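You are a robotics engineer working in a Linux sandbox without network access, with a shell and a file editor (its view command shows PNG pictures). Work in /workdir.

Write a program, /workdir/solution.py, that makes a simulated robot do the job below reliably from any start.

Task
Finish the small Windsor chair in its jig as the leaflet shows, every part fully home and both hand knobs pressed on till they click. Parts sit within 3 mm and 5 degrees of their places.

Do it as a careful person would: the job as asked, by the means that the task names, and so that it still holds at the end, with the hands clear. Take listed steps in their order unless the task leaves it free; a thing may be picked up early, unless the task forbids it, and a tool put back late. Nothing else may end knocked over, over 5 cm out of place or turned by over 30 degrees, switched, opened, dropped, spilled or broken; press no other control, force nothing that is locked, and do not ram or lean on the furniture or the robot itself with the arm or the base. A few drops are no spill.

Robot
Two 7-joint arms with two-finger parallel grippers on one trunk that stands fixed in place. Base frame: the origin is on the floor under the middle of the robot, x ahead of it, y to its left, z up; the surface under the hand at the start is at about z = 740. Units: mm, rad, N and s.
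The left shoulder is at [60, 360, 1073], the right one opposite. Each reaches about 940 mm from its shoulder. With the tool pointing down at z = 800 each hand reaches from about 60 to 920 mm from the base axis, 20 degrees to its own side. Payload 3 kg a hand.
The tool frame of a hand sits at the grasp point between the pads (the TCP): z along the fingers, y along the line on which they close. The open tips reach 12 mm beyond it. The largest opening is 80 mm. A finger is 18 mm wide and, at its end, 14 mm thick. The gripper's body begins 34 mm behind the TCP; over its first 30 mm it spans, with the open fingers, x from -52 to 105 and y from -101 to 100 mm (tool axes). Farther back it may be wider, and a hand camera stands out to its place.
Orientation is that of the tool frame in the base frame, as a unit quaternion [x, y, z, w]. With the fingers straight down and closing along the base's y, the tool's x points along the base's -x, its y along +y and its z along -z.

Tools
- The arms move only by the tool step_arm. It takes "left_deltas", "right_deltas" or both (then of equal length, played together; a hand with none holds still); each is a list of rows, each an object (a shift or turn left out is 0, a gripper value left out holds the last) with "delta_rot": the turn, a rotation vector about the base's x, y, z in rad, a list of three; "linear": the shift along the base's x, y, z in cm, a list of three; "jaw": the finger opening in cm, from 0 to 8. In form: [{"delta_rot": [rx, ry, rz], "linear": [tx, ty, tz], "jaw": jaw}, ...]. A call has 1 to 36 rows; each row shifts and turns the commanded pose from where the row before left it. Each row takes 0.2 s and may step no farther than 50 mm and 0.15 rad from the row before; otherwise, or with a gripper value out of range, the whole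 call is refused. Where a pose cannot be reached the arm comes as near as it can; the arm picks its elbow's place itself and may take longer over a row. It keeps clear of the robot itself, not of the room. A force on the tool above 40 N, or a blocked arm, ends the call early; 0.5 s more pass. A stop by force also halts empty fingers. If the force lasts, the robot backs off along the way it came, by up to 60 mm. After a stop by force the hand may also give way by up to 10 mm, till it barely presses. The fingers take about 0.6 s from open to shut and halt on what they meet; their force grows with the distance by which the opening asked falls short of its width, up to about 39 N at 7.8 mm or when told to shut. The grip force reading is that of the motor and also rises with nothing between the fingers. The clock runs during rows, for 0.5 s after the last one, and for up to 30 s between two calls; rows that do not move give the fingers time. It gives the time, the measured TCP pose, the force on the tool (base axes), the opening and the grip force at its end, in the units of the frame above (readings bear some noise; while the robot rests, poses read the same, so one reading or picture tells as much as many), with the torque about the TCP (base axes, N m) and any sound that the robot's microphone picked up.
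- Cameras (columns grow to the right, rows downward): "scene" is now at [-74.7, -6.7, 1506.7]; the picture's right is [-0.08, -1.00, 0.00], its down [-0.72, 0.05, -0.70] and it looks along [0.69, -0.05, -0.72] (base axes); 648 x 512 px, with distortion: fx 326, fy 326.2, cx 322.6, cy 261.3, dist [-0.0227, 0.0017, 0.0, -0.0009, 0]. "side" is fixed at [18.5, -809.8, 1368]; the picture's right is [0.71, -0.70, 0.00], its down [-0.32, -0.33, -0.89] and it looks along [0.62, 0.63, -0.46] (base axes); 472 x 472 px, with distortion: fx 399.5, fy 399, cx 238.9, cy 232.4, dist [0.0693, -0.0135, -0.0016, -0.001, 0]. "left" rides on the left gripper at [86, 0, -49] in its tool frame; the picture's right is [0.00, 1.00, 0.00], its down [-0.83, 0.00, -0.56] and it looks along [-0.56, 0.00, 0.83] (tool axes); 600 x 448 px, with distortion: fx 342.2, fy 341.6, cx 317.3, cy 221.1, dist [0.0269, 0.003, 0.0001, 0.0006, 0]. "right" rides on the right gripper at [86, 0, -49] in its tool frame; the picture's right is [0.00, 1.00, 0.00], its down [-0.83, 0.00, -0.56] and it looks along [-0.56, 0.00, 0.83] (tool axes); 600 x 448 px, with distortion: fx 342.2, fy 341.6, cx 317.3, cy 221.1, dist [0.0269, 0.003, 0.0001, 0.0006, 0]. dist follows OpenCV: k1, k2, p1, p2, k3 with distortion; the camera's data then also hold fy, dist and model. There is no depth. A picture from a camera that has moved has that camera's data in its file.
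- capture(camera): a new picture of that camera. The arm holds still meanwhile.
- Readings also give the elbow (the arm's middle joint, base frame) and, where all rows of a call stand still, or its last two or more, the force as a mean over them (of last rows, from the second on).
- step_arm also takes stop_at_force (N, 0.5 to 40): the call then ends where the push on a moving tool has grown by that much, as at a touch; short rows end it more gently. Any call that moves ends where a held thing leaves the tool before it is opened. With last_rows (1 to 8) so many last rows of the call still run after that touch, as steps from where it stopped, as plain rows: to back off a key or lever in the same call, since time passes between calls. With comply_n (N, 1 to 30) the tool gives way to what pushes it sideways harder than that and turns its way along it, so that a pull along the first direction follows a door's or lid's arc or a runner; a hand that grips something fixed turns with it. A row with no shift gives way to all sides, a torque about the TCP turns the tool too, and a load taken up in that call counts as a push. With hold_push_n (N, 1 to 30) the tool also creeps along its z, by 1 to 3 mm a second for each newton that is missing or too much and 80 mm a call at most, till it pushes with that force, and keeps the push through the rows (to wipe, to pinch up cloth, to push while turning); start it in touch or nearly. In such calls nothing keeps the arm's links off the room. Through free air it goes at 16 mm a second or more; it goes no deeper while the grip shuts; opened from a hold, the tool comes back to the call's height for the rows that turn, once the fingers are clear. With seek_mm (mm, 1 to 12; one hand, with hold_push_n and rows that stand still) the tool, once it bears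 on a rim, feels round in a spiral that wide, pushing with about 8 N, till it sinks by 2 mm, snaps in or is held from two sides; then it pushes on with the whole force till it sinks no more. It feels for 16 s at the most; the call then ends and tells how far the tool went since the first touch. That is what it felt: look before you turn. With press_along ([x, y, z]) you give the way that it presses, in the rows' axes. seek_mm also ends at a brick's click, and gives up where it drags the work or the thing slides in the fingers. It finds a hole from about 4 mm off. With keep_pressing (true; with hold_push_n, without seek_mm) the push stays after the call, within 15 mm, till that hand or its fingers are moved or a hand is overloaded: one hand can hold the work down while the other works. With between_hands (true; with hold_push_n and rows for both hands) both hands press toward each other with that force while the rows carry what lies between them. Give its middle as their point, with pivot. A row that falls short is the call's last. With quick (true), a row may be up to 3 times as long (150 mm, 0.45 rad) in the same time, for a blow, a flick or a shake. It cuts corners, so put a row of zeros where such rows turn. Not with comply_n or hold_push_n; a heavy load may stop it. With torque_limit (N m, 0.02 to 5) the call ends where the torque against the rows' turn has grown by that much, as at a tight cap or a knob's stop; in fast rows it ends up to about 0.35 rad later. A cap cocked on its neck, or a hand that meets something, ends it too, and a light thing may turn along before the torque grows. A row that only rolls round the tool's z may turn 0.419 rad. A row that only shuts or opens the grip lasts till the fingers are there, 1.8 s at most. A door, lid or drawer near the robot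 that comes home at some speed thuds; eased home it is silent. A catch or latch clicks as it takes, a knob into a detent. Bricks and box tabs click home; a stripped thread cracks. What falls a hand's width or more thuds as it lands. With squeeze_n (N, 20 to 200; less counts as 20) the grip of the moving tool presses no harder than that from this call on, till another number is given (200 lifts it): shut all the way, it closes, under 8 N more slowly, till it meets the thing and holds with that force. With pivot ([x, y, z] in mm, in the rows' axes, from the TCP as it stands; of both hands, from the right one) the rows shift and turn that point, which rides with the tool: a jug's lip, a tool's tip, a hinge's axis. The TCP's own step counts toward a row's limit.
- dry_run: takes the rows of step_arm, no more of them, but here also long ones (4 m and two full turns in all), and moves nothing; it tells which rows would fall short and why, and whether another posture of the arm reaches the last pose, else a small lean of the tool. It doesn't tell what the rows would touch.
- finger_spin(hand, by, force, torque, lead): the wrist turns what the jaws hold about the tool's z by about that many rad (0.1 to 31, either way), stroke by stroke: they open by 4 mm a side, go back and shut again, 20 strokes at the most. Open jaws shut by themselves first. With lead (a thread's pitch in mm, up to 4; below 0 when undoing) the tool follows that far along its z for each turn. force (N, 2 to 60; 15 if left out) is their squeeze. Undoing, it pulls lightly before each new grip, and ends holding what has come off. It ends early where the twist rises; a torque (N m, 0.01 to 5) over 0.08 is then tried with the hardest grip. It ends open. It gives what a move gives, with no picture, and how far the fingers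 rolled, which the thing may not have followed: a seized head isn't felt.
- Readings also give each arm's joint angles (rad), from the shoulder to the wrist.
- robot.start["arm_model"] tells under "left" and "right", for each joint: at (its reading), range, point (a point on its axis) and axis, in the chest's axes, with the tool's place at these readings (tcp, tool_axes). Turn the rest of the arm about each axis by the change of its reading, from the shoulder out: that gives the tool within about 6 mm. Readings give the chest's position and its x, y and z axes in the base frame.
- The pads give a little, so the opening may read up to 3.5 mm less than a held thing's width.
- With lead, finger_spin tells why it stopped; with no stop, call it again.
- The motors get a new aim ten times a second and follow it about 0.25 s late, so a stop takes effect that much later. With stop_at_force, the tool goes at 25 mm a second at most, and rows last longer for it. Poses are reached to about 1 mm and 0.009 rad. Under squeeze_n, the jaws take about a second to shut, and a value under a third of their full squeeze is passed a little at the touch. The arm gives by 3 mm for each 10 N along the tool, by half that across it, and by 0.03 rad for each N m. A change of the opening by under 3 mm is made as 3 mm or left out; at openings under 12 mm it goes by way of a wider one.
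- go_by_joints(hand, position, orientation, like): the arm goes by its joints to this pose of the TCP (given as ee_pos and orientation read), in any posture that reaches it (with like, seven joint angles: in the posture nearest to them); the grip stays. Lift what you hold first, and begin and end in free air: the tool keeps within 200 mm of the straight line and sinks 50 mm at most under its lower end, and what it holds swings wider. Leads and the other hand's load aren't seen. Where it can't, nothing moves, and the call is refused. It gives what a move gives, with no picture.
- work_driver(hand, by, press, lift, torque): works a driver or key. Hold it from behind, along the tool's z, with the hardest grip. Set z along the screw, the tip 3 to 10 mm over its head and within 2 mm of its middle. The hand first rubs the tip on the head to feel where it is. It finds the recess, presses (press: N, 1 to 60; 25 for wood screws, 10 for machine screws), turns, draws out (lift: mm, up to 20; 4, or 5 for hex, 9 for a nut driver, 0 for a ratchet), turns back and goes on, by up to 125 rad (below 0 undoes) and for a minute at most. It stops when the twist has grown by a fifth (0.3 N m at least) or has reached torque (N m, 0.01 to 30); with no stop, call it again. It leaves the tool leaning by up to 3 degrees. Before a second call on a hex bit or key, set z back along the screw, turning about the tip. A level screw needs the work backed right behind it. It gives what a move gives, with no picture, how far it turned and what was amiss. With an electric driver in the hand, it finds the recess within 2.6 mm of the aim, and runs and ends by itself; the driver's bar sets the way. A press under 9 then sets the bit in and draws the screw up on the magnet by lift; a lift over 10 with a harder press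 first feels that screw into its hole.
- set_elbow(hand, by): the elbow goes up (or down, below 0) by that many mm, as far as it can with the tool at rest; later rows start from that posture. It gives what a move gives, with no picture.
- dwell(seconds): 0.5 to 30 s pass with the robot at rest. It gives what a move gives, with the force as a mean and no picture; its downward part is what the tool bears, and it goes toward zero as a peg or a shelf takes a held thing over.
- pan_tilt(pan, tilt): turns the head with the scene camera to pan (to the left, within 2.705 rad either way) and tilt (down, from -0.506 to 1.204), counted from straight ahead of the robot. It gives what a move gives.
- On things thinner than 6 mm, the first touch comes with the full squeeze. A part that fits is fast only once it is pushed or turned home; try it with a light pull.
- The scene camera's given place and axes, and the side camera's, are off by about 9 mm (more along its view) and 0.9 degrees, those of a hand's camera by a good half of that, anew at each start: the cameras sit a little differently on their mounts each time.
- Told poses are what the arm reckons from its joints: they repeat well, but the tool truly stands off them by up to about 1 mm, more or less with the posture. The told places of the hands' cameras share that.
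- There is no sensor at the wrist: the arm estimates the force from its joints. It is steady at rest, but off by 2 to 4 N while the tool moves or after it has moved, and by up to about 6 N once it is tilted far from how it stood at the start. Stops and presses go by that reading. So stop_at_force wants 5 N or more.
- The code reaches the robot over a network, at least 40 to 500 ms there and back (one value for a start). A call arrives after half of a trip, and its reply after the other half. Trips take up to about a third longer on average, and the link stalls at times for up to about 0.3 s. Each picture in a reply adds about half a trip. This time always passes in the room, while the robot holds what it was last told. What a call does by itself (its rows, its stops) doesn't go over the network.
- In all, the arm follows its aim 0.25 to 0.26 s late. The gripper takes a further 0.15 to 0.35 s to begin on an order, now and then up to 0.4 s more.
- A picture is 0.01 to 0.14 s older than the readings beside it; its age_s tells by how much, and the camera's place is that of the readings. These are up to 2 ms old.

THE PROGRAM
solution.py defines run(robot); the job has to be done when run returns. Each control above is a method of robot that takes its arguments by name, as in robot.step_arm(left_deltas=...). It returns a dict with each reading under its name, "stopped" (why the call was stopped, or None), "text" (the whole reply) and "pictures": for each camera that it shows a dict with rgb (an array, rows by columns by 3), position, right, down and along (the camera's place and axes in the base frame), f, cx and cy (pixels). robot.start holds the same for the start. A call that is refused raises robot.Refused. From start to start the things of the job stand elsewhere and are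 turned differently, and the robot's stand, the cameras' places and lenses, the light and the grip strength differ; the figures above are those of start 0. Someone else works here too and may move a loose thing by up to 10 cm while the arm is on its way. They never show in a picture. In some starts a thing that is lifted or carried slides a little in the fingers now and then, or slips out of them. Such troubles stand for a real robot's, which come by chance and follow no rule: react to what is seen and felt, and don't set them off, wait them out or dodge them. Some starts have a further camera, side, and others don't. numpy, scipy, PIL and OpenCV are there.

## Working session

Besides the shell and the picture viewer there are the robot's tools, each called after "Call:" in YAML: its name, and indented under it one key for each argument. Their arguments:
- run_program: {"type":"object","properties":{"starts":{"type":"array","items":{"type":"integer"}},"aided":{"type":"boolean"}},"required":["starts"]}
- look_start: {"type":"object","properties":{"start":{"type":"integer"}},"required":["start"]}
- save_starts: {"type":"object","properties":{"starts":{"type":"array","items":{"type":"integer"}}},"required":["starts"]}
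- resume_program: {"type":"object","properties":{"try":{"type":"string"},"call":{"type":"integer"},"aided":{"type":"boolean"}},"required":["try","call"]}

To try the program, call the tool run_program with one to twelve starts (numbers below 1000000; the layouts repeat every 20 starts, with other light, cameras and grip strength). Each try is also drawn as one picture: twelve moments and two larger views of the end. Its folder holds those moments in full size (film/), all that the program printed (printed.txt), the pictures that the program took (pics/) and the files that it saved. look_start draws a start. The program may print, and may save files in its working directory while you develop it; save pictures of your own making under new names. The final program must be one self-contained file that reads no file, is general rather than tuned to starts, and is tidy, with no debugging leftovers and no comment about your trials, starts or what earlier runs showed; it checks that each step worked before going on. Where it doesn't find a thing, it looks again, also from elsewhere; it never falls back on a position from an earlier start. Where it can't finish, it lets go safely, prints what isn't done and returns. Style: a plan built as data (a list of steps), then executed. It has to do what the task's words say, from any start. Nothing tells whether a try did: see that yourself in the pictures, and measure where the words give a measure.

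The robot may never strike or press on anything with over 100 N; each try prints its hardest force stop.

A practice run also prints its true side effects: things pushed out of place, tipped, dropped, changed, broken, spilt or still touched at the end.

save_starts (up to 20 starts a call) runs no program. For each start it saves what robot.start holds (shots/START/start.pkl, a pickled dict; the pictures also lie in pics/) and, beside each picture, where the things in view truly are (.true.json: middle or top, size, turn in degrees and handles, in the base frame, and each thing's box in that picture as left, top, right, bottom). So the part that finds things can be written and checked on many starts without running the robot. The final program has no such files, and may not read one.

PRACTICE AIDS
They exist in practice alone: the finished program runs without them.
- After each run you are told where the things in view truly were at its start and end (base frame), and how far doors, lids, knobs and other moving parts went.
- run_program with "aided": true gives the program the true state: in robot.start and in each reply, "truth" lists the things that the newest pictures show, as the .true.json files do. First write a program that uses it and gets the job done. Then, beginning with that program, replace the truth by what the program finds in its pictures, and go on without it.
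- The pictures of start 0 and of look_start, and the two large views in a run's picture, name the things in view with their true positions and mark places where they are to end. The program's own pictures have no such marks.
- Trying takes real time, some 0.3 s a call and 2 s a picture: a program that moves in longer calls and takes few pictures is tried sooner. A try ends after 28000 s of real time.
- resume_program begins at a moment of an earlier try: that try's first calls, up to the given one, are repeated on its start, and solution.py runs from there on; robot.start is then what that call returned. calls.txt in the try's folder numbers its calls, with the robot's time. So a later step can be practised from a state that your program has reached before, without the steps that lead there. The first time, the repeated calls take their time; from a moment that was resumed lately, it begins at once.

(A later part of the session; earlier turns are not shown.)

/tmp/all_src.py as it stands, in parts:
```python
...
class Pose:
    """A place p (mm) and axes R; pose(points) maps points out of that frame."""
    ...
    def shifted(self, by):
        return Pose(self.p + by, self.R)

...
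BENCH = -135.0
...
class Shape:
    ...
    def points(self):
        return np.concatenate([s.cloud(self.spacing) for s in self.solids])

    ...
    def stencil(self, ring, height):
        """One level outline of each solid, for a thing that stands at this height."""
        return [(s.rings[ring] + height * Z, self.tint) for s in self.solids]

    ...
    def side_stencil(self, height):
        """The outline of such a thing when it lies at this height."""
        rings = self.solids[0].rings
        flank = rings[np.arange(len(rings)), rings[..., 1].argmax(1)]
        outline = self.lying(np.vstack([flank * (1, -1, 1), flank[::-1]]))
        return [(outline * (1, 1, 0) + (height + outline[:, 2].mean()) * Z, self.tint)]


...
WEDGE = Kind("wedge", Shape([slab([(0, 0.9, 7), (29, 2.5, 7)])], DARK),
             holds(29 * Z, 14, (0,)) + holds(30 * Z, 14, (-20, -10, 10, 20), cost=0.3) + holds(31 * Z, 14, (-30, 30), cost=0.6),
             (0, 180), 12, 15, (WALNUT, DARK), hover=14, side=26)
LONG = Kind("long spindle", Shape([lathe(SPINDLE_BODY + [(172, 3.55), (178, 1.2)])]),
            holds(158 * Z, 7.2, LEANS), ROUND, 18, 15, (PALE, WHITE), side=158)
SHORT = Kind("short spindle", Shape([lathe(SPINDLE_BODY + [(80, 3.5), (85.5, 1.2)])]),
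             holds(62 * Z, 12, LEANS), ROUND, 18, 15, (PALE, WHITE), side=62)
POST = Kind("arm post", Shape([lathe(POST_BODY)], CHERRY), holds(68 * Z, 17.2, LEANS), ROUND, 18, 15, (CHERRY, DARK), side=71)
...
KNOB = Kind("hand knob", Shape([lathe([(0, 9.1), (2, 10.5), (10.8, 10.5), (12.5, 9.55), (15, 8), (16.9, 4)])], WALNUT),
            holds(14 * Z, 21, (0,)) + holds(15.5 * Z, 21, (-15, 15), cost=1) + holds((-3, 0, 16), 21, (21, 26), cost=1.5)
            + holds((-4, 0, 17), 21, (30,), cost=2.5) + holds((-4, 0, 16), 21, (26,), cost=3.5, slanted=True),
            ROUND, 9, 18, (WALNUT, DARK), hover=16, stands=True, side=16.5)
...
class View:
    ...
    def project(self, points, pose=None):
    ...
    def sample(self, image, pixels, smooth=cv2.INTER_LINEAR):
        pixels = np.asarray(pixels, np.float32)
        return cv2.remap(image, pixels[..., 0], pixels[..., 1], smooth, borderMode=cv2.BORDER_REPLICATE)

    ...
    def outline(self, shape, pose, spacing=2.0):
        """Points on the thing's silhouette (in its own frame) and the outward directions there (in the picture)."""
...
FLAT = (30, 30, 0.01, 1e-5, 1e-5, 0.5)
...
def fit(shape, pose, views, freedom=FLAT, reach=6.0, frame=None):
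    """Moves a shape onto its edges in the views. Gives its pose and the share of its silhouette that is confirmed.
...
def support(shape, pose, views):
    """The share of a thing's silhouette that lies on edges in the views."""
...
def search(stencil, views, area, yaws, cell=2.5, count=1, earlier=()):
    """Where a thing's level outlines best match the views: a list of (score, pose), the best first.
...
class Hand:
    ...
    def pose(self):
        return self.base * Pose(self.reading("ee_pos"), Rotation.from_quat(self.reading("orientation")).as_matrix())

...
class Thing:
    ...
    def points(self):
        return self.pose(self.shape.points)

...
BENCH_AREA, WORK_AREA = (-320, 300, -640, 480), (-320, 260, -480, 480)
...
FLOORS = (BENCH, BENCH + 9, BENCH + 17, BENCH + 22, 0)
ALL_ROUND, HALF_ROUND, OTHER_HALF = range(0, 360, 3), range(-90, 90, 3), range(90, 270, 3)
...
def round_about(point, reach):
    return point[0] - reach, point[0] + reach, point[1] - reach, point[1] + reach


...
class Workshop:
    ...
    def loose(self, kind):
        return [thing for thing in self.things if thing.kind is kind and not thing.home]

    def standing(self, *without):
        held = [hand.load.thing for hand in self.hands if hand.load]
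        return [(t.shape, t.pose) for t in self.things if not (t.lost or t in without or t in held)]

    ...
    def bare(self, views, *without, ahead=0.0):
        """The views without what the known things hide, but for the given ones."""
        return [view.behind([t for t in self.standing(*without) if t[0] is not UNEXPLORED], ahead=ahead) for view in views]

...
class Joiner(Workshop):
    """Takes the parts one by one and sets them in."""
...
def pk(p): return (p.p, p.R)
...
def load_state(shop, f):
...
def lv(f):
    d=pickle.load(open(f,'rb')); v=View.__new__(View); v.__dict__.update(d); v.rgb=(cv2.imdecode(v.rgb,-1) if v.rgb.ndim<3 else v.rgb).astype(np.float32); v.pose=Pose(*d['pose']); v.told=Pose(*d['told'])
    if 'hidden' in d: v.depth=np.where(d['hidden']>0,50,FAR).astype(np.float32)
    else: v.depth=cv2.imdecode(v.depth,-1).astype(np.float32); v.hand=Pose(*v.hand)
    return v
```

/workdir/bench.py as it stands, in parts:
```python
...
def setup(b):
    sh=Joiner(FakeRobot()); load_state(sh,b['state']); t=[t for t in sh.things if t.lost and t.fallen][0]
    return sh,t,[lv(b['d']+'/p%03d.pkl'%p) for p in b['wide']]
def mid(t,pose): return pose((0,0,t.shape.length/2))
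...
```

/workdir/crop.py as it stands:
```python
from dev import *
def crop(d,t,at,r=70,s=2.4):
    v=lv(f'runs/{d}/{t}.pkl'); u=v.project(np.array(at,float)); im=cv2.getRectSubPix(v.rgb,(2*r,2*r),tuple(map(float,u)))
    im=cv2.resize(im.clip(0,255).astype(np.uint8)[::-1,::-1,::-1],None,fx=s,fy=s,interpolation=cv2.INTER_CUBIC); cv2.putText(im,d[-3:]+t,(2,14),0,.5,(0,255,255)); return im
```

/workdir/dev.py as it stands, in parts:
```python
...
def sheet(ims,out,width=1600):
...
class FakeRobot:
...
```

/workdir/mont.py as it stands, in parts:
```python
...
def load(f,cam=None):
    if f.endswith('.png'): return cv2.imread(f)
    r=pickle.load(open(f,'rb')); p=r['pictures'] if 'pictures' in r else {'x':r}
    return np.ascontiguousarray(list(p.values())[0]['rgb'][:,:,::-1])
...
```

```bash
cd /workdir && ls runs/031_start267 runs/031_start267/film | tr '\n' ' '; ls runs/031_start267/pics | tail -8; tail -5 runs/031_start267/calls.txt | cut -c1-200; grep -n "jaw\|grip" runs/031_start267/calls.txt | tail -3 | cut -c1-200; cat feas.py
```

```text
runs/031_start267: calls.txt film film.png pics printed.txt solution.py  runs/031_start267/film: 00_0s.png 01_36s.png 02_60s.png 03_101s.png 04_133s.png 05_186s.png 06_233s.png 07_329s.png 08_411s.png 09_579s.png 10_701s.png 11_778s.png 537_left.json
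537_left.png
538_right.json
538_right.png
547_left.json
547_left.png
549_right.json
549_right.png
502 772.4 s step_arm
503 773.5 s set_elbow
504 774.4 s set_elbow
505 774.5 s dry_run
506 778.1 s step_arm
from dev import *
import sys
rng=np.random.default_rng(int(sys.argv[1])); N=int(sys.argv[2])
runs=sorted(glob.glob('runs/027_start*')+glob.glob('runs/025_start*'))
def sample():
    while True:
        d=runs[rng.integers(len(runs))]; sh=Joiner(FakeRobot()); sh.want_earlier=False
        load_state(sh,sorted(glob.glob(d+'/state*.pkl'))[0])
        k=int(rng.choice([i for i,s in enumerate(PLAN) if s.kind.side])); kind=PLAN[k].kind
        parts=sh.loose(kind); t=parts[rng.integers(len(parts))]; origin=t.pose.p.copy()
        last=max(i for i,s in enumerate(PLAN) if s.kind is kind)
        for s in PLAN[:last]:
            u=[x for x in sh.loose(s.kind) if x is not t][0]; u.pose=s.home; u.home=True; u.holder=None
        way=PLAN[k].home.p-origin; way[2]=0
        along=max(0,rng.uniform(-150,150)) if kind is not WEDGE else max(0,rng.uniform(-100,220))
        for _ in range(30):
            c=origin+unit(way)*min(along,np.linalg.norm(way))+np.r_[rng.normal(0,25+0.2*kind.shape.length,2),0]
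            tree=cKDTree(np.concatenate([p(s.points) for s,p in sh.standing(t)]))
            rack=[x for x in sh.things if x.shape is RACK][0]; q=rack.pose.local(c)
            floor=BENCH+22 if abs(q[0])<75 and abs(q[1])<109 else BENCH+10 if -97<c[0]<125 and abs(c[1])<122 else BENCH
            if floor==BENCH+10 and -84<c[0] and abs(c[1])<105 and rng.random()<0.75: floor=0
            pose=level(c[0],c[1],floor,rng.uniform(0,360))*(kind.shape.lying if kind is not KNOB or rng.random()<0.5 else Pose())
            P=pose(kind.shape.points); P=P[P[:,2]>floor+3]
            if tree.query(P)[0].min()>2.9 and sh.top.find_simplex(c[:2])>=0:
                t.pose,t.holder,t.fallen,t.measured=pose,None,True,True
                return d,sh,t,floor
if __name__=='__main__':
  for n in range(N):
    d,sh,t,floor=sample(); P=sh.planner([t]); t0=time.process_time()
    H=t.kind.rescues if t.lies else t.kind.holds
    ok=any(P.taking(h,t,hold,t.pose)[0]<np.inf for hold in H for h in sh.hands)
    w=[] if ok else sh.in_the_way(t)
    print(t.kind.name[:5],'direct' if ok else 'clear%d'%len(w) if w else 'NONE',d[-3:],int(floor-BENCH),np.round(t.points.mean(0)[:2]).astype(int),round(bearing(t.pose.R[:,2])) if t.lies else 'up',flush=True)
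```

View /workdir/runs/031_start267/film.png

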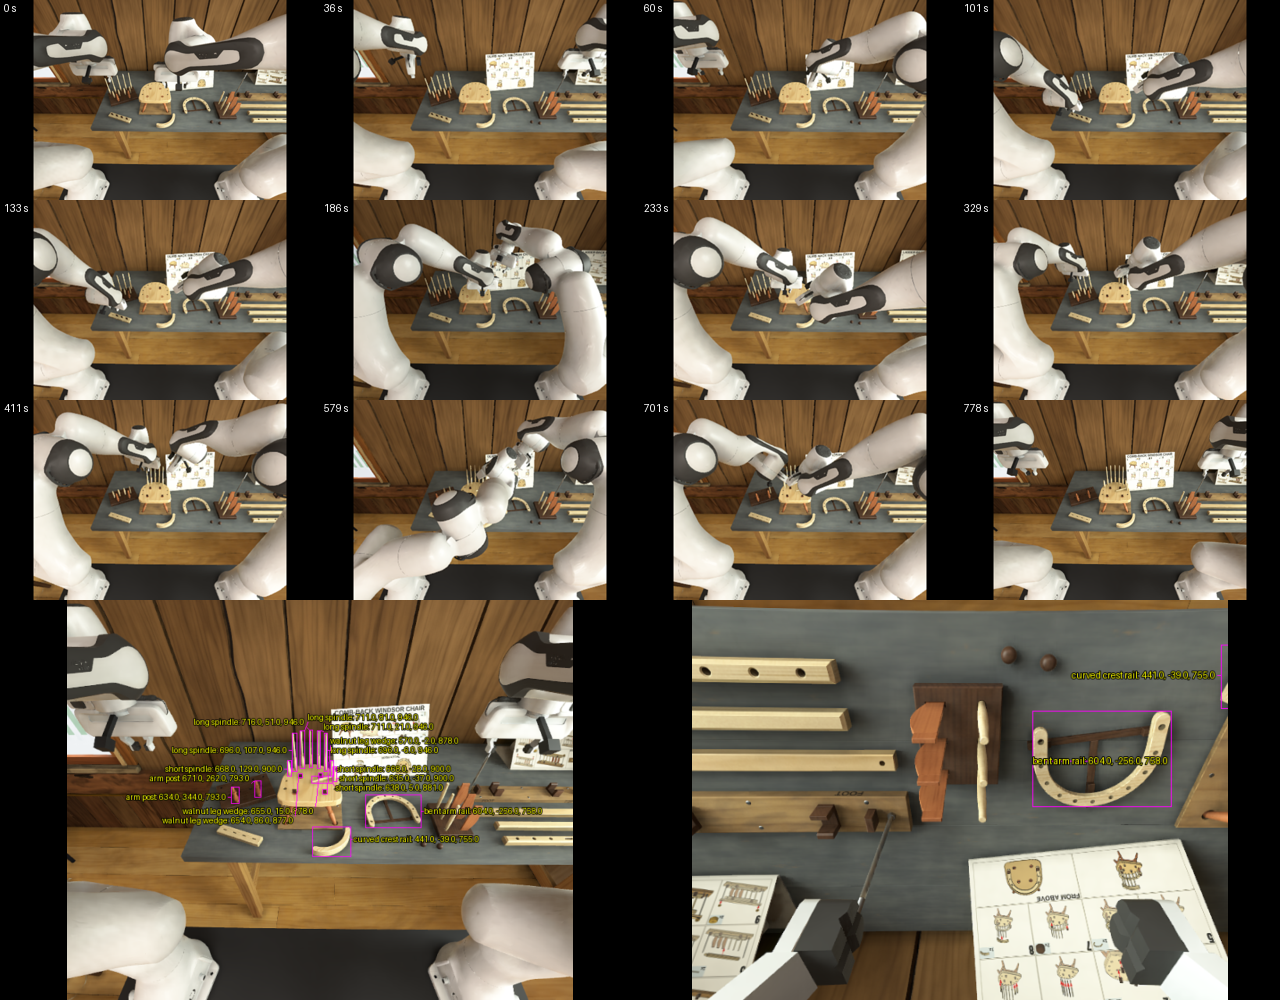

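```bash
cd /workdir && python - <<'E'
import re
L=open('runs/031_start267/calls.txt').read().split('\n')
print(' | '.join(l for l in L[335:425] if 'dry' not in l and 'elbow' not in l).replace(' s step_arm','').replace('capture','C'))
E
ls runs/031_start267/pics | grep png | tail -48 | tr '\n' ' '
```

```text
336 416.2 s C | 337 416.3 s C | 339 421.4 | 341 423.4 | 342 423.5 s C | 343 423.6 s C | 345 425.3 | 346 430.4 | 347 431.6 | 348 433.2 | 350 440.1 | 352 443.9 | 354 448.0 | 357 456.2 s go_by_joints | 359 458.9 | 360 459.1 s C | 362 462.7 | 363 462.8 s C | 365 465.9 | 367 469.1 | 368 469.4 s C | 370 471.5 | 371 471.6 s C | 373 473.5 | 374 473.6 s C | 376 478.4 | 377 478.5 s C | 379 480.2 | 380 480.4 s C | 382 483.0 | 383 483.1 s C | 385 487.3 | 386 487.4 s C | 388 489.3 | 389 489.4 s C | 391 491.1 | 392 491.3 s C | 394 495.9 | 396 498.8 | 397 498.9 s C | 399 502.0 | 400 502.1 s C | 402 504.3 | 404 505.7 s C | 406 509.9 | 408 513.6 | 409 513.7 s C | 411 515.9 | 412 516.0 s C | 414 518.6 | 415 518.7 s C | 417 551.9 | 419 556.5 | 421 560.5 | 422 560.6 s C | 423 560.8 s C | 425 562.5
329_left.png 339_left.png 340_right.png 348_left.png 349_right.png 356_right.png 357_left.png 365_left.png 366_right.png 375_left.png 376_right.png 381_right.png 382_left.png 401_left.png 404_left.png 409_right.png 412_right.png 415_right.png 418_right.png 421_right.png 425_right.png 428_right.png 431_right.png 434_right.png 439_left.png 442_left.png 446_left.png 452_right.png 455_right.png 458_right.png 466_right.png 467_left.png 479_left.png 480_right.png 489_left.png 490_right.png 499_right.png 500_left.png 508_left.png 509_right.png 519_left.png 520_right.png 527_right.png 528_left.png 537_left.png 538_right.png 547_left.png 549_right.png 
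```

```bash
cd /workdir && cat > t.py <<'E'
from dev import *
sheet([cv2.imread(f'runs/031_start267/pics/{n}.png')[::-1,::-1] for n in ('428_right','434_right','442_left','446_left')],'v/a.png',1200)
E
python t.py
```

```text
(no output)
```

View /workdir/v/a.png

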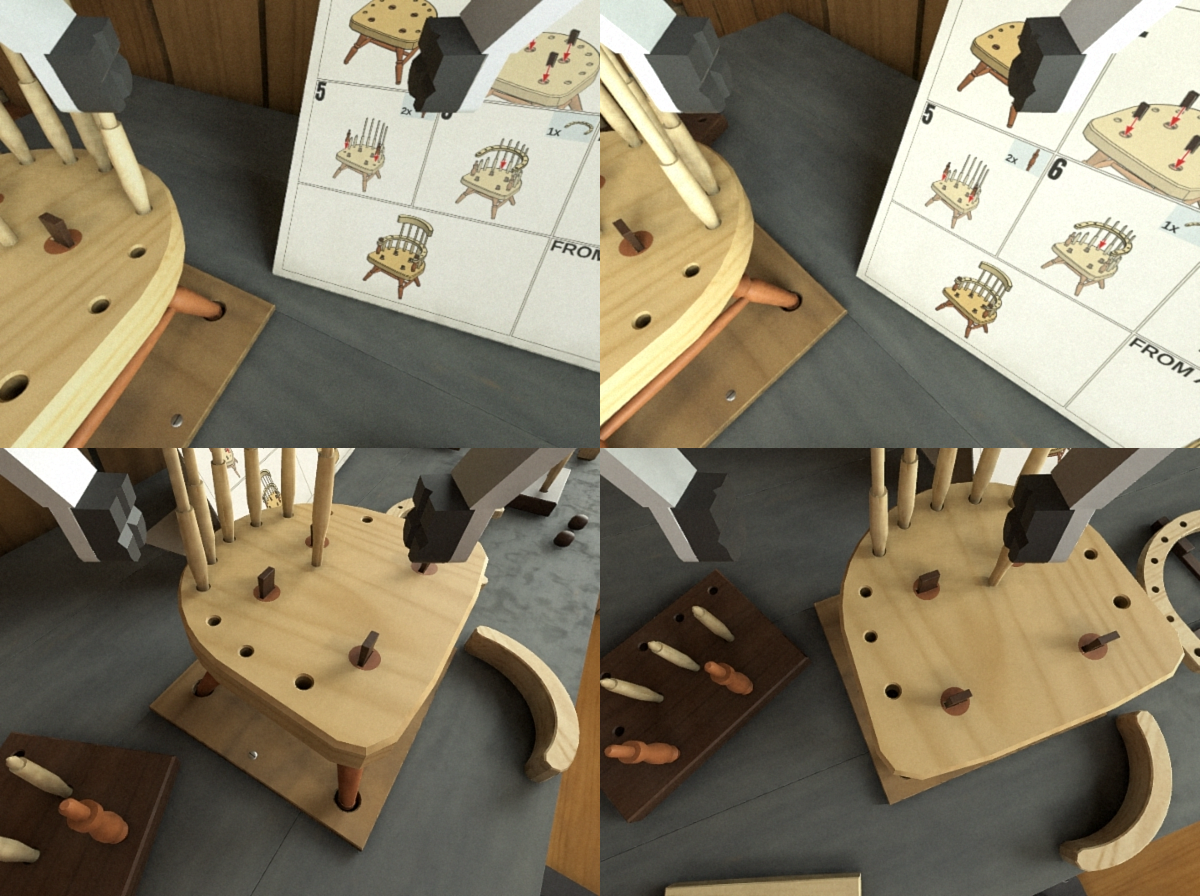

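```bash
cd /workdir && for d in 022_start130 025_start208 025_start215 027_start230 027_start232 027_start233; do grep -h -A60 "RETRY.*slipped" runs/$d/log.txt | grep "RETRY.*slipped\|inspect\|in slot" | head -4 | cut -c1-130 | sed "s/^/$d /"; done; python - <<'E'
import pickle
B=pickle.load(open('/workdir/bench.pkl','rb'))
for k,b in enumerate([b for b in B if 'rail' not in b['kind']]): print(k,b['d'][-3:],b['kind'][:6],[round(x) for x in b['truth'][0]],b['truth'][2],len(b['close']),end=' | ')
E
```

```text
022_start130 [688 874s cpu79] RETRY crest rail 1 of 1 the crest rail slipped out of the fingers
025_start208 [377 550s cpu61] RETRY short spindle 1 of 4 the short spindle slipped out of the fingers
025_start208 [403 587s cpu64] inspect short spindle 0.85 [ -18.9  176.4 -129.1] yaw 179.5 lean [56.4 10.1] [ 0.15 -0.16 -0.34] ['p400', 'p403']
025_start215 [156 207s cpu33] RETRY wedge 2 of 4 the wedge slipped out of the fingers
025_start215 [204 289s cpu48] inspect wedge 0.61 [-226.4   60.7 -135.2] yaw -92.3 lean [ -0.8 -57.2] [-1.1  -0.05  3.73] ['p200', 'p204']
027_start230 [130 155s cpu30] RETRY wedge 2 of 4 the wedge slipped out of the fingers
027_start230 [138 165s cpu30] inspect wedge 0.29 [-111.6  348.6 -130. ] yaw 129.2 lean [ 0. -0.] [-1.01 -0.76 -0.  ] ['p135', 'p138']
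027_start230 [174 205s cpu38] inspect wedge 0.35 [ -87.4  383.6 -113.4] yaw -119.2 lean [-35.7 -44.7] [ 1.73 -3.3   4.18] ['p168', 'p171', 'p17
027_start230 [201 234s cpu45] inspect wedge 0.87 [-109.5  358.3 -118.4] yaw 39.2 lean [48.5 30.3] [-5.32 -0.46 -1.31] ['p195', 'p198', 'p201']
027_start232 [140 169s cpu31] RETRY wedge 2 of 4 the wedge slipped out of the fingers
027_start232 [173 204s cpu39] inspect wedge 0.94 [ -68.1  138.  -133.9] yaw 35.8 lean [57.2  2.6] [0.42 0.09 0.15] ['p166', 'p169', 'p173']
027_start233 [255 313s cpu42] RETRY long spindle 2 of 5 the long spindle slipped out of the fingers
027_start233 [265 322s cpu43] inspect long spindle 0.00 [  68.6  223.5 -129. ] yaw -14.2 lean [-0.  0.] [0. 0. 0.] ['p262', 'p265']
027_start233 [293 359s cpu56] inspect long spindle 0.73 [ 188.3  236.  -130.8] yaw 104.6 lean [ -2.6 -57.2] [ 1.32 -0.46 -2.61] ['p286', 'p290'
027_start233 [329 428s cpu78] inspect long spindle 0.90 [-184.1 -114.  -131.3] yaw 57.9 lean [ -0.4 -57.3] [ 1.09  1.17 -3.11] ['p323', 'p326',
0 220 long s [249, 37, -129] 91 2 | 1 221 wedge [-110, 368, -116] 87 2 | 2 221 arm po [-96, 269, -126] 91 2 | 3 222 wedge [-20, -36, 2] 87 2 | 4 222 long s [37, 259, -108] 91 2 | 5 222 short  [17, 208, -107] 91 3 | 6 223 wedge [-89, 166, -133] 87 2 | 7 223 short  [37, 280, -70] 0 1 | 8 223 arm po [-76, 306, -126] 91 2 | 9 224 long s [73, 203, -108] 92 2 | 10 225 short  [35, -1, 43] 0 1 | 11 226 long s [218, -17, -130] 91 2 | 12 226 short  [28, 219, -107] 89 3 | 13 226 arm po [-22, -73, 9] 91 2 | 14 227 wedge [-10, 251, -133] 87 3 | 15 227 wedge [-8, 256, -133] 87 2 | 16 227 short  [104, 180, -107] 91 2 | 17 227 arm po [57, 211, -82] 0 4 | 18 228 wedge [-88, 77, -124] 87 3 | 19 229 long s [83, 399, -40] 4 0 | 20 229 hand k [-146, -199, -127] 0 2 | 21 257 wedge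 [-42, 431, -133] 87 2 | 22 257 long s [120, 136, -115] 95 2 | 23 257 short  [44, 250, -107] 91 3 | 24 257 arm po [-60, 243, -116] 73 5 | 25 258 wedge [-199, 68, -129] 90 4 | 26 258 long s [-17, 267, -109] 92 2 | 27 258 short  [-17, 222, -108] 91 3 | 28 259 wedge [-90, 273, -133] 87 2 | 29 259 arm po [-3, 226, -66] 0 1 | 30 260 wedge [-126, 226, -116] 87 2 | 31 260 short  [-147, 172, -112] 91 2 | 32 261 long s [220, 219, -115] 101 2 | 33 261 arm po [1, 185, -125] 91 2 | 34 262 arm po [-29, 171, -66] 0 3 | 35 263 arm po [-95, 244, -126] 91 2 | 36 264 wedge [5, 231, -111] 87 3 | 37 264 long s [39, 398, -108] 91 2 | 38 264 long s [-168, -76, -130] 91 4 | 39 264 arm po [-65, 248, -118] 107 1 | 
```

```bash
cd /workdir && for s in 257 259; do grep -h "DROPPED hand\|TRUTH\|inspect hand\|== hand\|FALLEN close\|RETRY hand" runs/030_start$s/log.txt | awk '/DROPPED hand/{p=1} p' | head -12 | cut -c1-175; echo; done
```

```text
[1063 1392s cpu293] DROPPED hand knob [ -71.91 -130.07   82.61]
[1064 1392s cpu293] RETRY hand knob 2 of 2 the hand knob slipped out of the fingers
[1077 1405s cpu299] TRUTH []
[1088 1418s cpu303] FALLEN close 0.80 [ -68.85 -162.83 -124.51] [ -68.8 -162.8 -132.1] yaw 129.8 lean [-0.1 -0.5] ['p1080', 'p1085', 'p1088']
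[1098 1428s cpu304] inspect hand knob 0.86 [ -68.8 -163.  -132.1] yaw 128.4 lean [ 0.  -1.2] [-0.03 -0.2  -0.01] ['p1091', 'p1095', 'p1098']
[1098 1428s cpu305] == hand knob 2 of 2 right cost 2.08 tilt 15 [ 0.   0.  15.5] az 78 10 
[1131 1466s cpu306] RETRY hand knob 2 of 2 the hand knob isn't in its place
[1143 1478s cpu312] TRUTH []
[1153 1494s cpu316] FALLEN close 0.59 [ -73.48  252.89 -115.72] [ -69.   246.8 -115.7] yaw 53.1 lean [-33.9  46.2] ['p1147', 'p1150', 'p1153']
[1164 1508s cpu318] FALLEN close 0.46 [  9.85 -76.01  14.47] [  2.3 -76.1  14.4] yaw -4.9 lean [57.3  0.8] ['p1158', 'p1161', 'p1164']
[1175 1521s cpu322] FALLEN close 0.54 [  21.21  268.86 -108.54] [  27.   264.  -108.5] yaw -94.3 lean [-43.5  37.3] ['p1169', 'p1172', 'p1175']
[1205 1553s cpu337] TRUTH []

[953 1366s cpu155] DROPPED hand knob [ 12.92 -95.93 130.7 ]
[954 1367s cpu155] RETRY hand knob 2 of 2 the hand knob slipped out of the fingers
[969 1384s cpu161] TRUTH []
[979 1402s cpu166] FALLEN close 0.81 [  26.02 -248.58 -124.23] [  26.1 -248.4 -131.8] yaw 135.4 lean [-0.9 -1.2] ['p973', 'p976', 'p979']
[988 1415s cpu166] inspect hand knob 0.90 [  26.2 -247.8 -131.5] yaw 133.4 lean [-1.6 -3.9] [0.05 0.64 0.29] ['p982', 'p985', 'p988']
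[988 1415s cpu167] == hand knob 2 of 2 right cost 1.55 tilt 15 [ 0.   0.  15.5] az 3 20 
[1024 1466s cpu169] RETRY hand knob 2 of 2 the hand knob isn't in its place
[1035 1481s cpu175] TRUTH []
[1045 1500s cpu179] FALLEN close 0.79 [-190.74    4.22 -123.84] [-190.7    4.3 -131.4] yaw 170.7 lean [-0.3 -0.7] ['p1038', 'p1042', 'p1045']
[1056 1516s cpu180] inspect hand knob 0.92 [-190.6    4.3 -131.3] yaw 167.4 lean [-1.4  1.8] [ 0.05 -0.06  0.06] ['p1049', 'p1052', 'p1056']
[1056 1516s cpu180] == hand knob 2 of 2 left cost 0.42 tilt 0 [ 0.  0. 14.] az -33 -10 
[1110 1594s cpu183] RETRY hand knob 2 of 2 the hand knob isn't in its place
```

```bash
cd /workdir && cat > t.py <<'E'
from dev import *
from multiprocessing import Pool
def inner(v,shape,pose):
    P,n=v.outline(shape,pose)
    if len(P)<6: return None
    u=v.project(pose(P))-2.2*n
    return v.sample(v.rgb,u[None])[0]
def feat(c):
    l=np.log(np.maximum(c,1)+4); return np.stack([l.mean(-1),l[...,0]-l[...,1],l[...,1]-l[...,2]],-1)
def one(d):
    sh=Joiner(FakeRobot()); sh.want_earlier=False; S=sorted(glob.glob(d+'/state*.pkl')); s=load_state(sh,S[0])
    P=[g for g in sorted(glob.glob(d+'/p???.pkl')) if int(g[-7:-4])<=s['calls']]
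    V=[lv(g) for g in P[9:13]+P[22:]]; out={}
    for side in ('left','right'):
        c=[v.sample(v.rgb,v.project(np.array([[x,y,0] for x in (-20,0,20,60) for y in (-20,0,20)],float))[None])[0] for v in map(lv,(P[:9] if side=='left' else P[13:22]))]
        out[side]=np.median(feat(np.concatenate(c)),0)
    r=d[-3:]+' seat %s %s'%(out['left'],out['right'][1:])
    for k in (LONG,POST,WEDGE,KNOB):
        c=[feat(x)-out[v.side] for t in sh.loose(k) for v in sh.bare(V,t) for x in [inner(v,t.shape,t.pose)] if x is not None]
        r+=' %s %s'%(k.name[-4:],np.median(np.concatenate(c),0))
    return r
if __name__=='__main__':
    with Pool(2) as p: print('\n'.join(p.map(one,sorted(glob.glob('runs/028_*')+glob.glob('runs/030_*')),1)))
E
OMP_NUM_THREADS=1 python t.py
```

```text
208 seat [5.   0.19 0.39] [0.14 0.36] ndle [-0.15 -0.01 -0.07] post [-0.56  0.29  0.04] edge [-0.87  0.09 -0.09] knob [-0.98  0.11 -0.15]
232 seat [5.08 0.13 0.29] [0.08 0.25] ndle [-0.41  0.01 -0.02] post [-0.6   0.31  0.09] edge [-0.78  0.08 -0.07] knob [-1.04  0.09 -0.15]
233 seat [5.19 0.09 0.3 ] [0.12 0.32] ndle [-0.18 -0.02 -0.07] post [-0.6   0.29  0.04] edge [-0.84  0.06 -0.08] knob [-1.01  0.11 -0.14]
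250 seat [4.9  0.16 0.43] [0.15 0.42] ndle [-0.38  0.01 -0.06] post [-0.85  0.34  0.09] edge [-0.95  0.1  -0.03] knob [-1.26  0.13 -0.12]
251 seat [4.87 0.09 0.28] [0.15 0.31] ndle [ 0.01 -0.03 -0.09] post [-0.61  0.3   0.05] edge [-0.85  0.05 -0.11] knob [-1.02  0.07 -0.18]
252 seat [5.04 0.16 0.31] [0.13 0.3 ] ndle [-0.17 -0.02 -0.06] post [-0.61  0.3   0.04] edge [-0.85  0.08 -0.1 ] knob [-1.01  0.1  -0.16]
253 seat [4.98 0.14 0.37] [0.17 0.33] ndle [-0.06 -0.01 -0.09] post [-0.56  0.29  0.02] edge [-0.89  0.08 -0.09] knob [-1.05  0.1  -0.16]
254 seat [4.9  0.14 0.32] [0.12 0.34] ndle [-0.22  0.   -0.05] post [-0.62  0.3   0.05] edge [-1.    0.09 -0.08] knob [-1.08  0.11 -0.15]
255 seat [4.87 0.14 0.39] [0.08 0.35] ndle [-0.01 -0.04 -0.1 ] post [-0.61  0.29  0.04] edge [-0.83  0.07 -0.11] knob [-1.12  0.09 -0.15]
256 seat [4.97 0.15 0.35] [0.15 0.32] ndle [-0.09 -0.03 -0.08] post [-0.64  0.3   0.05] edge [-0.93  0.09 -0.09] knob [-1.09  0.12 -0.12]
257 seat [4.89 0.14 0.33] [0.1  0.33] ndle [-0.05 -0.03 -0.09] post [-0.54  0.3   0.04] edge [-0.62  0.12 -0.08] knob [-0.99  0.09 -0.16]
258 seat [5.  0.1 0.3] [0.19 0.35] ndle [-0.46  0.01 -0.04] post [-0.73  0.3   0.05] edge [-1.01  0.11 -0.1 ] knob [-1.2   0.14 -0.12]
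259 seat [5.24 0.14 0.33] [0.11 0.31] ndle [-0.71  0.04  0.  ] post [-0.92  0.34  0.11] edge [-1.    0.13 -0.04] knob [-1.19  0.14 -0.1 ]
260 seat [4.86 0.12 0.35] [0.13 0.38] ndle [-0.18 -0.03 -0.08] post [-0.83  0.33  0.09] edge [-0.9   0.09 -0.09] knob [-1.05  0.1  -0.15]
261 seat [4.88 0.14 0.38] [0.14 0.39] ndle [-0.19 -0.01 -0.07] post [-0.78  0.33  0.1 ] edge [-1.14  0.13 -0.05] knob [-1.16  0.12 -0.14]
262 seat [5.17 0.22 0.39] [0.17 0.39] ndle [-0.46 -0.03 -0.06] post [-0.8   0.29  0.07] edge [-0.81  0.08 -0.03] knob [-1.23  0.08 -0.14]
263 seat [4.96 0.15 0.36] [0.1  0.33] ndle [-0.09 -0.02 -0.07] post [-0.63  0.3   0.04] edge [-0.96  0.09 -0.09] knob [-1.04  0.09 -0.16]
264 seat [5.18 0.19 0.31] [0.11 0.27] ndle [-0.26 -0.01 -0.04] post [-0.72  0.32  0.1 ] edge [-0.77  0.08 -0.06] knob [-1.14  0.14 -0.09]
```

```bash
cd /workdir && cat > feat.py <<'E'
from crop import *
from multiprocessing import Pool
B=[b for b in pickle.load(open('bench.pkl','rb')) if 'rail' not in b['kind']]
def hues(rgb): return np.log(np.maximum(rgb, 1) + 4) @ np.array([[1/3, 1, 0], [1/3, -1, 1], [1/3, 0, -1]])
COL={LONG:(-0.2,-0.01,-0.06),SHORT:(-0.2,-0.01,-0.06),POST:(-0.6,0.3,0.06),WEDGE:(-0.85,0.09,-0.08),KNOB:(-1.05,0.11,-0.14)}
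def seat_hues(d):
    S=sorted(glob.glob(d+'/state*.pkl')); z=[g for g in S if pickle.load(open(g,'rb'))['tag']==0][0]; c=pickle.load(open(z,'rb'))['calls']
    P=[g for g in sorted(glob.glob(d+'/p???.pkl')) if int(g[-7:-4])<=c]
    G=np.array([[x,y,0] for x in (-20,0,20,60) for y in (-20,0,20)],float)
    return {side:np.median(hues(np.concatenate([v.sample(v.rgb,v.project(G)[None])[0] for v in map(lv,p)])),0) for side,p in (('left',P[:9]),('right',P[13:22]))}
def inner(shape,pose,views,seat):
    out=[]
    for v in views:
        P,n=v.outline(shape,pose)
        if len(P): out.append(hues(v.sample(v.rgb,(v.project(pose(P))-max(2,2*v.focal[0]/np.linalg.norm(pose.p-v.pose.p))*n)[None])[0])-seat[v.side])
    return np.concatenate(out) if out else np.zeros((0,3))
def setup(b):
    sh=Joiner(FakeRobot()); load_state(sh,b['state']); t=[t for t in sh.things if t.lost and t.fallen][0]
    return sh,t,[lv(b['d']+'/p%03d.pkl'%p) for p in b['wide']]
def mid(t,pose): return pose((0,0,t.shape.length/2))
def tall(shape,floor):
    R=shape.solids[0].rings[1:-1]; hs=np.linspace(0.08,0.85,5)*shape.length
    return [(R[0]/np.linalg.norm(R[0,0,:2])*(1,1,0)*np.interp(h,R[:,0,2],R[:,0,0])+(h+floor)*Z,shape.tint) for h in hs]
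def cands(sh,t,views,area):
    kind=t.kind; area=np.clip(area, np.repeat(WORK_AREA[::2], 2), np.repeat(WORK_AREA[1::2], 2)); found=[]
    tree=cKDTree(np.concatenate([p(s.points) for s,p in sh.standing()]))
    for floor,shape in product(FLOORS,kind.guises):
        rests=[(shape.side_stencil(floor),shape.lying,y) for y in (HALF_ROUND,OTHER_HALF)]
        if kind is KNOB: rests.append((shape.stencil(3,floor),Pose(),[0]))
        elif kind is not WEDGE: rests.append((tall(shape,floor),Pose(),[0]))
        for st,rest,yaws in rests:
            for score,guess in search(st,views,area,yaws,count=5,earlier=sh.earlier):
                g=guess*rest.shifted(floor*Z); P=g(shape.points[::3])
                if min(tree.query(P)[0].min(),P[:,2].min()-BENCH)>12: continue
                pose,share=fit(shape,g,views,FLAT if floor==BENCH else (30,30,8,.12,.12,.3))
                found.append((score,share,pose,shape,floor))
    return found,tree
def one(k):
    b=B[k]; sh,t,raw=setup(b); T=np.array(b['truth'][0]); t0=time.process_time(); seat=seat_hues(b['d']); views=sh.bare(raw)
    F,tree=cands(sh,t,views,round_about(t.points.mean(0),180)); out=[]
    for score,share,pose,shape,floor in F:
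        if share<0.25: continue
        H=inner(shape,pose,views,seat); H0=inner(shape,pose,sh.earlier,seat); P=pose(shape.points)
        out.append(dict(k=k,score=score,share=share,pose=pk(pose),floor=floor,d=np.linalg.norm(mid(t,pose)-T),H=(H-COL[t.kind]).astype(np.float16),H0=(H0-COL[t.kind]).astype(np.float16),old=support(shape,pose,sh.earlier),
            vis=len(H)/max(1,sum(len(v.outline(shape,pose)[0]) for v in raw)),gap=min(tree.query(P)[0].min(),P[:,2].min()-BENCH),low=P[:,2].min()-BENCH,lean=pose.lean,kind=t.kind.name,ontop=sh.top.find_simplex(P[:,:2].mean(0))>=0))
    return out,time.process_time()-t0
if __name__=='__main__':
    with Pool(2) as p: R=p.map(one,range(len(B)),1)
    pickle.dump([r[0] for r in R],open('/tmp/feat.pkl','wb')); print([round(r[1]) for r in R])
E
time OMP_NUM_THREADS=1 python feat.py; cat > t1.py <<'E'
import pickle,numpy as np
np.set_printoptions(suppress=True,precision=2,linewidth=200)
R=pickle.load(open('/tmp/feat.pkl','rb'))
def like(H): return float(np.exp(-0.5*((H.astype(float)/(0.5,0.07,0.09))**2).sum(1)).mean()) if len(H) else 0
for F in R:
    for f in F: f['c']=like(f['H']); f['c0']=like(f['H0']); f['m']=(f['score']+f['share'])/2*min(1,0.2+f['c']/0.5)
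    F=[f for f in F if f['gap']<7 and f['low']>-3]
    F.sort(key=lambda f:-f['m']); s='%d %s'%(F[0]['k'],F[0]['kind'][:5])
    for tag,G in (('T',[f for f in F if f['d']<12]),('F',[f for f in F if f['d']>30])):
        if G: f=G[0]; s+=' | %s %.2f s%.2f sh%.2f c%.2f old%.2f/%.2f v%.1f l%.0f'%(tag,f['m'],f['score'],f['share'],f['c'],f['old'],f['c0'],f['vis'],f['lean'])+(' %s'%np.median(f['H'].astype(float),0) if tag=='T' and f['c']<.4 else '')
        else: s+=' | no '+tag
    print(s.replace('0.','.'))
E
python t1.py
```

```text
[9, 3, 7, 3, 10, 8, 3, 7, 9, 11, 5, 8, 9, 8, 2, 4, 9, 9, 3, 10, 4, 3, 11, 9, 10, 3, 11, 8, 3, 9, 3, 8, 10, 9, 8, 9, 3, 10, 9, 10]
0 long  | T .72 s.87 sh.58 c.49 old.15/.00 v1.0 l91 | F .60 s.72 sh.48 c.48 old.16/.00 v.9 l91
1 wedge | T .53 s.69 sh.91 c.23 old.28/.17 v.8 l88 [-.53  .09  .07] | F .11 s.61 sh.46 c.00 old.26/.01 v1.0 l87
2 arm p | T .70 s.85 sh.82 c.32 old.15/.00 v1.0 l91 [ .31 -.02 -.  ] | F .32 s.47 sh.47 c.24 old.17/.00 v.8 l92
3 wedge | T .44 s.90 sh1.00 c.13 old.19/.07 v.4 l87 [-.26  .1   .12] | F .46 s.76 sh.34 c.32 old.13/.59 v.6 l87
4 long  | T .94 s.98 sh.91 c.56 old.08/.00 v.9 l92 | F .67 s.76 sh.58 c.49 old.08/.01 v.9 l91
5 short | T .89 s.91 sh.91 c.39 old.06/.01 v.9 l91 [-.29  .04  .02] | F .72 s.44 sh1.00 c.56 old.11/.00 v.2 l92
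6 wedge | T .84 s.80 sh.89 c.62 old.03/.00 v1.0 l87 | F .18 s.57 sh.56 c.06 old.58/.12 v.6 l88
7 short | T .88 s.81 sh.95 c.65 old.11/.05 v1.0 l0 | F .55 s.46 sh.65 c.44 old.47/.54 v1.0 l91
8 arm p | T .76 s.81 sh.97 c.33 old.08/.00 v.9 l92 [ .13 -.09 -.13] | F .50 s.42 sh.58 c.45 old.06/.00 v.6 l91
9 long  | T 1.01 s1.06 sh.96 c.87 old.17/.01 v1.0 l92 | F .59 s.80 sh.38 c.56 old.18/.02 v1.0 l88
10 short | T .64 s.62 sh.66 c.58 old.22/.65 v1.0 l1 | F .33 s.34 sh.35 c.38 old.21/.23 v.9 l92
11 long  | T .77 s.89 sh.65 c.55 old.15/.00 v.7 l92 | F .60 s.71 sh.52 c.39 old.30/.36 v.4 l95
12 short | T .96 s.98 sh.95 c.53 old.03/.00 v1.0 l88 | F .40 s.46 sh.35 c.66 old.36/.83 v1.0 l90
13 arm p | T .80 s.75 sh.85 c.50 old.17/.00 v1.0 l91 | F .31 s.48 sh.37 c.27 old.21/.02 v1.0 l90
14 wedge | no T | F .57 s.54 sh.60 c.40 old.46/.44 v.3 l85
15 wedge | T .73 s.78 sh.83 c.35 old.11/.00 v1.0 l87 [-.37  .06 -.04] | F .29 s.27 sh.45 c.30 old.38/.34 v.6 l87
16 short | T 1.03 s1.10 sh.95 c.51 old.18/.00 v1.0 l90 | F .90 s1.06 sh.74 c.45 old.19/.23 v.2 l90
17 arm p | T .69 s.46 sh.92 c.46 old.13/.26 v.9 l0 | F .30 s.52 sh.60 c.17 old.17/.02 v.3 l91
18 wedge | T .69 s.84 sh.58 c.39 old.27/.21 v.8 l87 [-.15  .04  .05] | F .32 s.69 sh.50 c.17 old.24/.08 v1.0 l84
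19 long  | T .75 s.52 sh.98 c.82 old.19/.03 v.9 l4 | F .32 s.26 sh.45 c.34 old.38/.19 v1.0 l92
20 hand  | T .84 s.78 sh.90 c.59 old.00/.00 v1.0 l0 | F .42 s.48 sh.38 c.40 old.28/.25 v1.0 l0
21 wedge | T .65 s.85 sh.82 c.29 old.14/.00 v1.0 l87 [ .4   .   -.12] | F .12 s.41 sh.47 c.03 old.28/.01 v1.0 l87
22 long  | T .93 s.94 sh.92 c.84 old.31/.06 v.6 l95 | F .74 s.90 sh.59 c.60 old.22/.08 v1.0 l92
23 short | T .80 s.80 sh.79 c.84 old.11/.01 v1.0 l92 | F .70 s.69 sh.71 c.63 old.10/.76 v.7 l93
24 arm p | T .84 s.72 sh.97 c.41 old.18/.00 v1.0 l73 | F .72 s.64 sh.80 c.54 old.33/.29 v.1 l90
25 wedge | T .29 s.65 sh.58 c.14 old.05/.00 v1.0 l85 [-.53 -.2  -.18] | F .53 s.70 sh.37 c.77 old.14/.40 v.6 l88
26 long  | T .94 s.93 sh.96 c.60 old.04/.00 v.9 l91 | F .61 s.67 sh.56 c.46 old.03/.00 v1.0 l88
27 short | T .90 s.92 sh.87 c.60 old.09/.01 v1.0 l93 | F .48 s.68 sh.56 c.29 old.11/.23 v.2 l90
28 wedge | T .80 s.73 sh.87 c.51 old.04/.00 v1.0 l89 | F .25 s.66 sh.50 c.12 old.29/.08 v1.0 l86
29 arm p | T .70 s.49 sh.90 c.49 old.10/.01 v1.0 l0 | F .26 s.48 sh.91 c.09 old.22/.04 v.1 l90
30 wedge | T .94 s1.02 sh.97 c.37 old.45/.09 v1.0 l88 [-.43  .06  .03] | F .15 s.57 sh.41 c.05 old.27/.02 v1.0 l87
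31 short | T .97 s.98 sh.95 c.49 old.21/.25 v1.0 l92 | F .68 s.86 sh.50 c.86 old.29/.06 v1.0 l91
32 long  | T .79 s.69 sh.88 c.51 old.05/.02 v.9 l101 | F .55 s.74 sh.72 c.28 old.46/.30 v.4 l95
33 arm p | T .88 s.88 sh.88 c.49 old.07/.00 v1.0 l91 | F .36 s.48 sh.40 c.31 old.05/.00 v.8 l91
34 arm p | T .67 s.49 sh.84 c.40 old.16/.00 v1.0 l0 | F .19 s.22 sh.42 c.19 old.20/.08 v.4 l4
35 arm p | T .83 s.87 sh.78 c.73 old.11/.00 v.9 l91 | F .50 s.28 sh.71 c.48 old.18/.14 v.8 l3
36 wedge | no T | F .56 s.67 sh.45 c.66 old.19/.31 v.4 l87
37 long  | T .85 s.88 sh.82 c.49 old.15/.01 v1.0 l91 | F .58 s.73 sh.42 c.42 old.16/.02 v1.0 l86
38 long  | T .70 s.86 sh.54 c.55 old.14/.01 v1.0 l91 | F .47 s.69 sh.51 c.29 old.19/.01 v1.0 l91
39 arm p | T .51 s.77 sh.82 c.22 old.17/.00 v1.0 l105 [-.29  .01  .  ] | F .32 s.43 sh.55 c.23 old.16/.00 v.6 l94
real	2m34.336s
user	4m55.573s
sys	0m0.744s
```

```bash
cd /workdir && cat > t.py <<'E'
from feat import *
ims=[]
for k in (3,14,25,36,21):
    b=B[k]; print(k,b['truth'],b['close'])
    for p in b['wide']+(b['close'][-1][-1:] if k in (3,25,21) else []): ims.append(crop(b['d'][5:],'p%03d'%p,b['truth'][0],40,3.2))
    if k in(14,36): ims.append(np.zeros_like(ims[0]))
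sheet(ims,'v/a.png',1030)
E
python t.py
```

```text
3 ([-19.6, -36.3, 1.8], -100.0, 87) [[181, 184, 187], [190, 193, 196]]
14 ([-9.6, 250.9, -132.7], 67.0, 87) [[121, 124, 127], [132, 136, 139], [142, 145, 148]]
25 ([-198.8, 67.8, -128.7], -111.0, 90) [[216, 219, 222], [227, 230, 233], [236, 239, 242], [248, 251, 254]]
36 ([5.3, 230.6, -110.7], -5.0, 87) [[245, 248, 252], [256, 259, 262], [265, 268, 271]]
21 ([-41.6, 430.9, -133.0], -72.0, 87) [[213, 216, 219], [222, 225, 228]]
```

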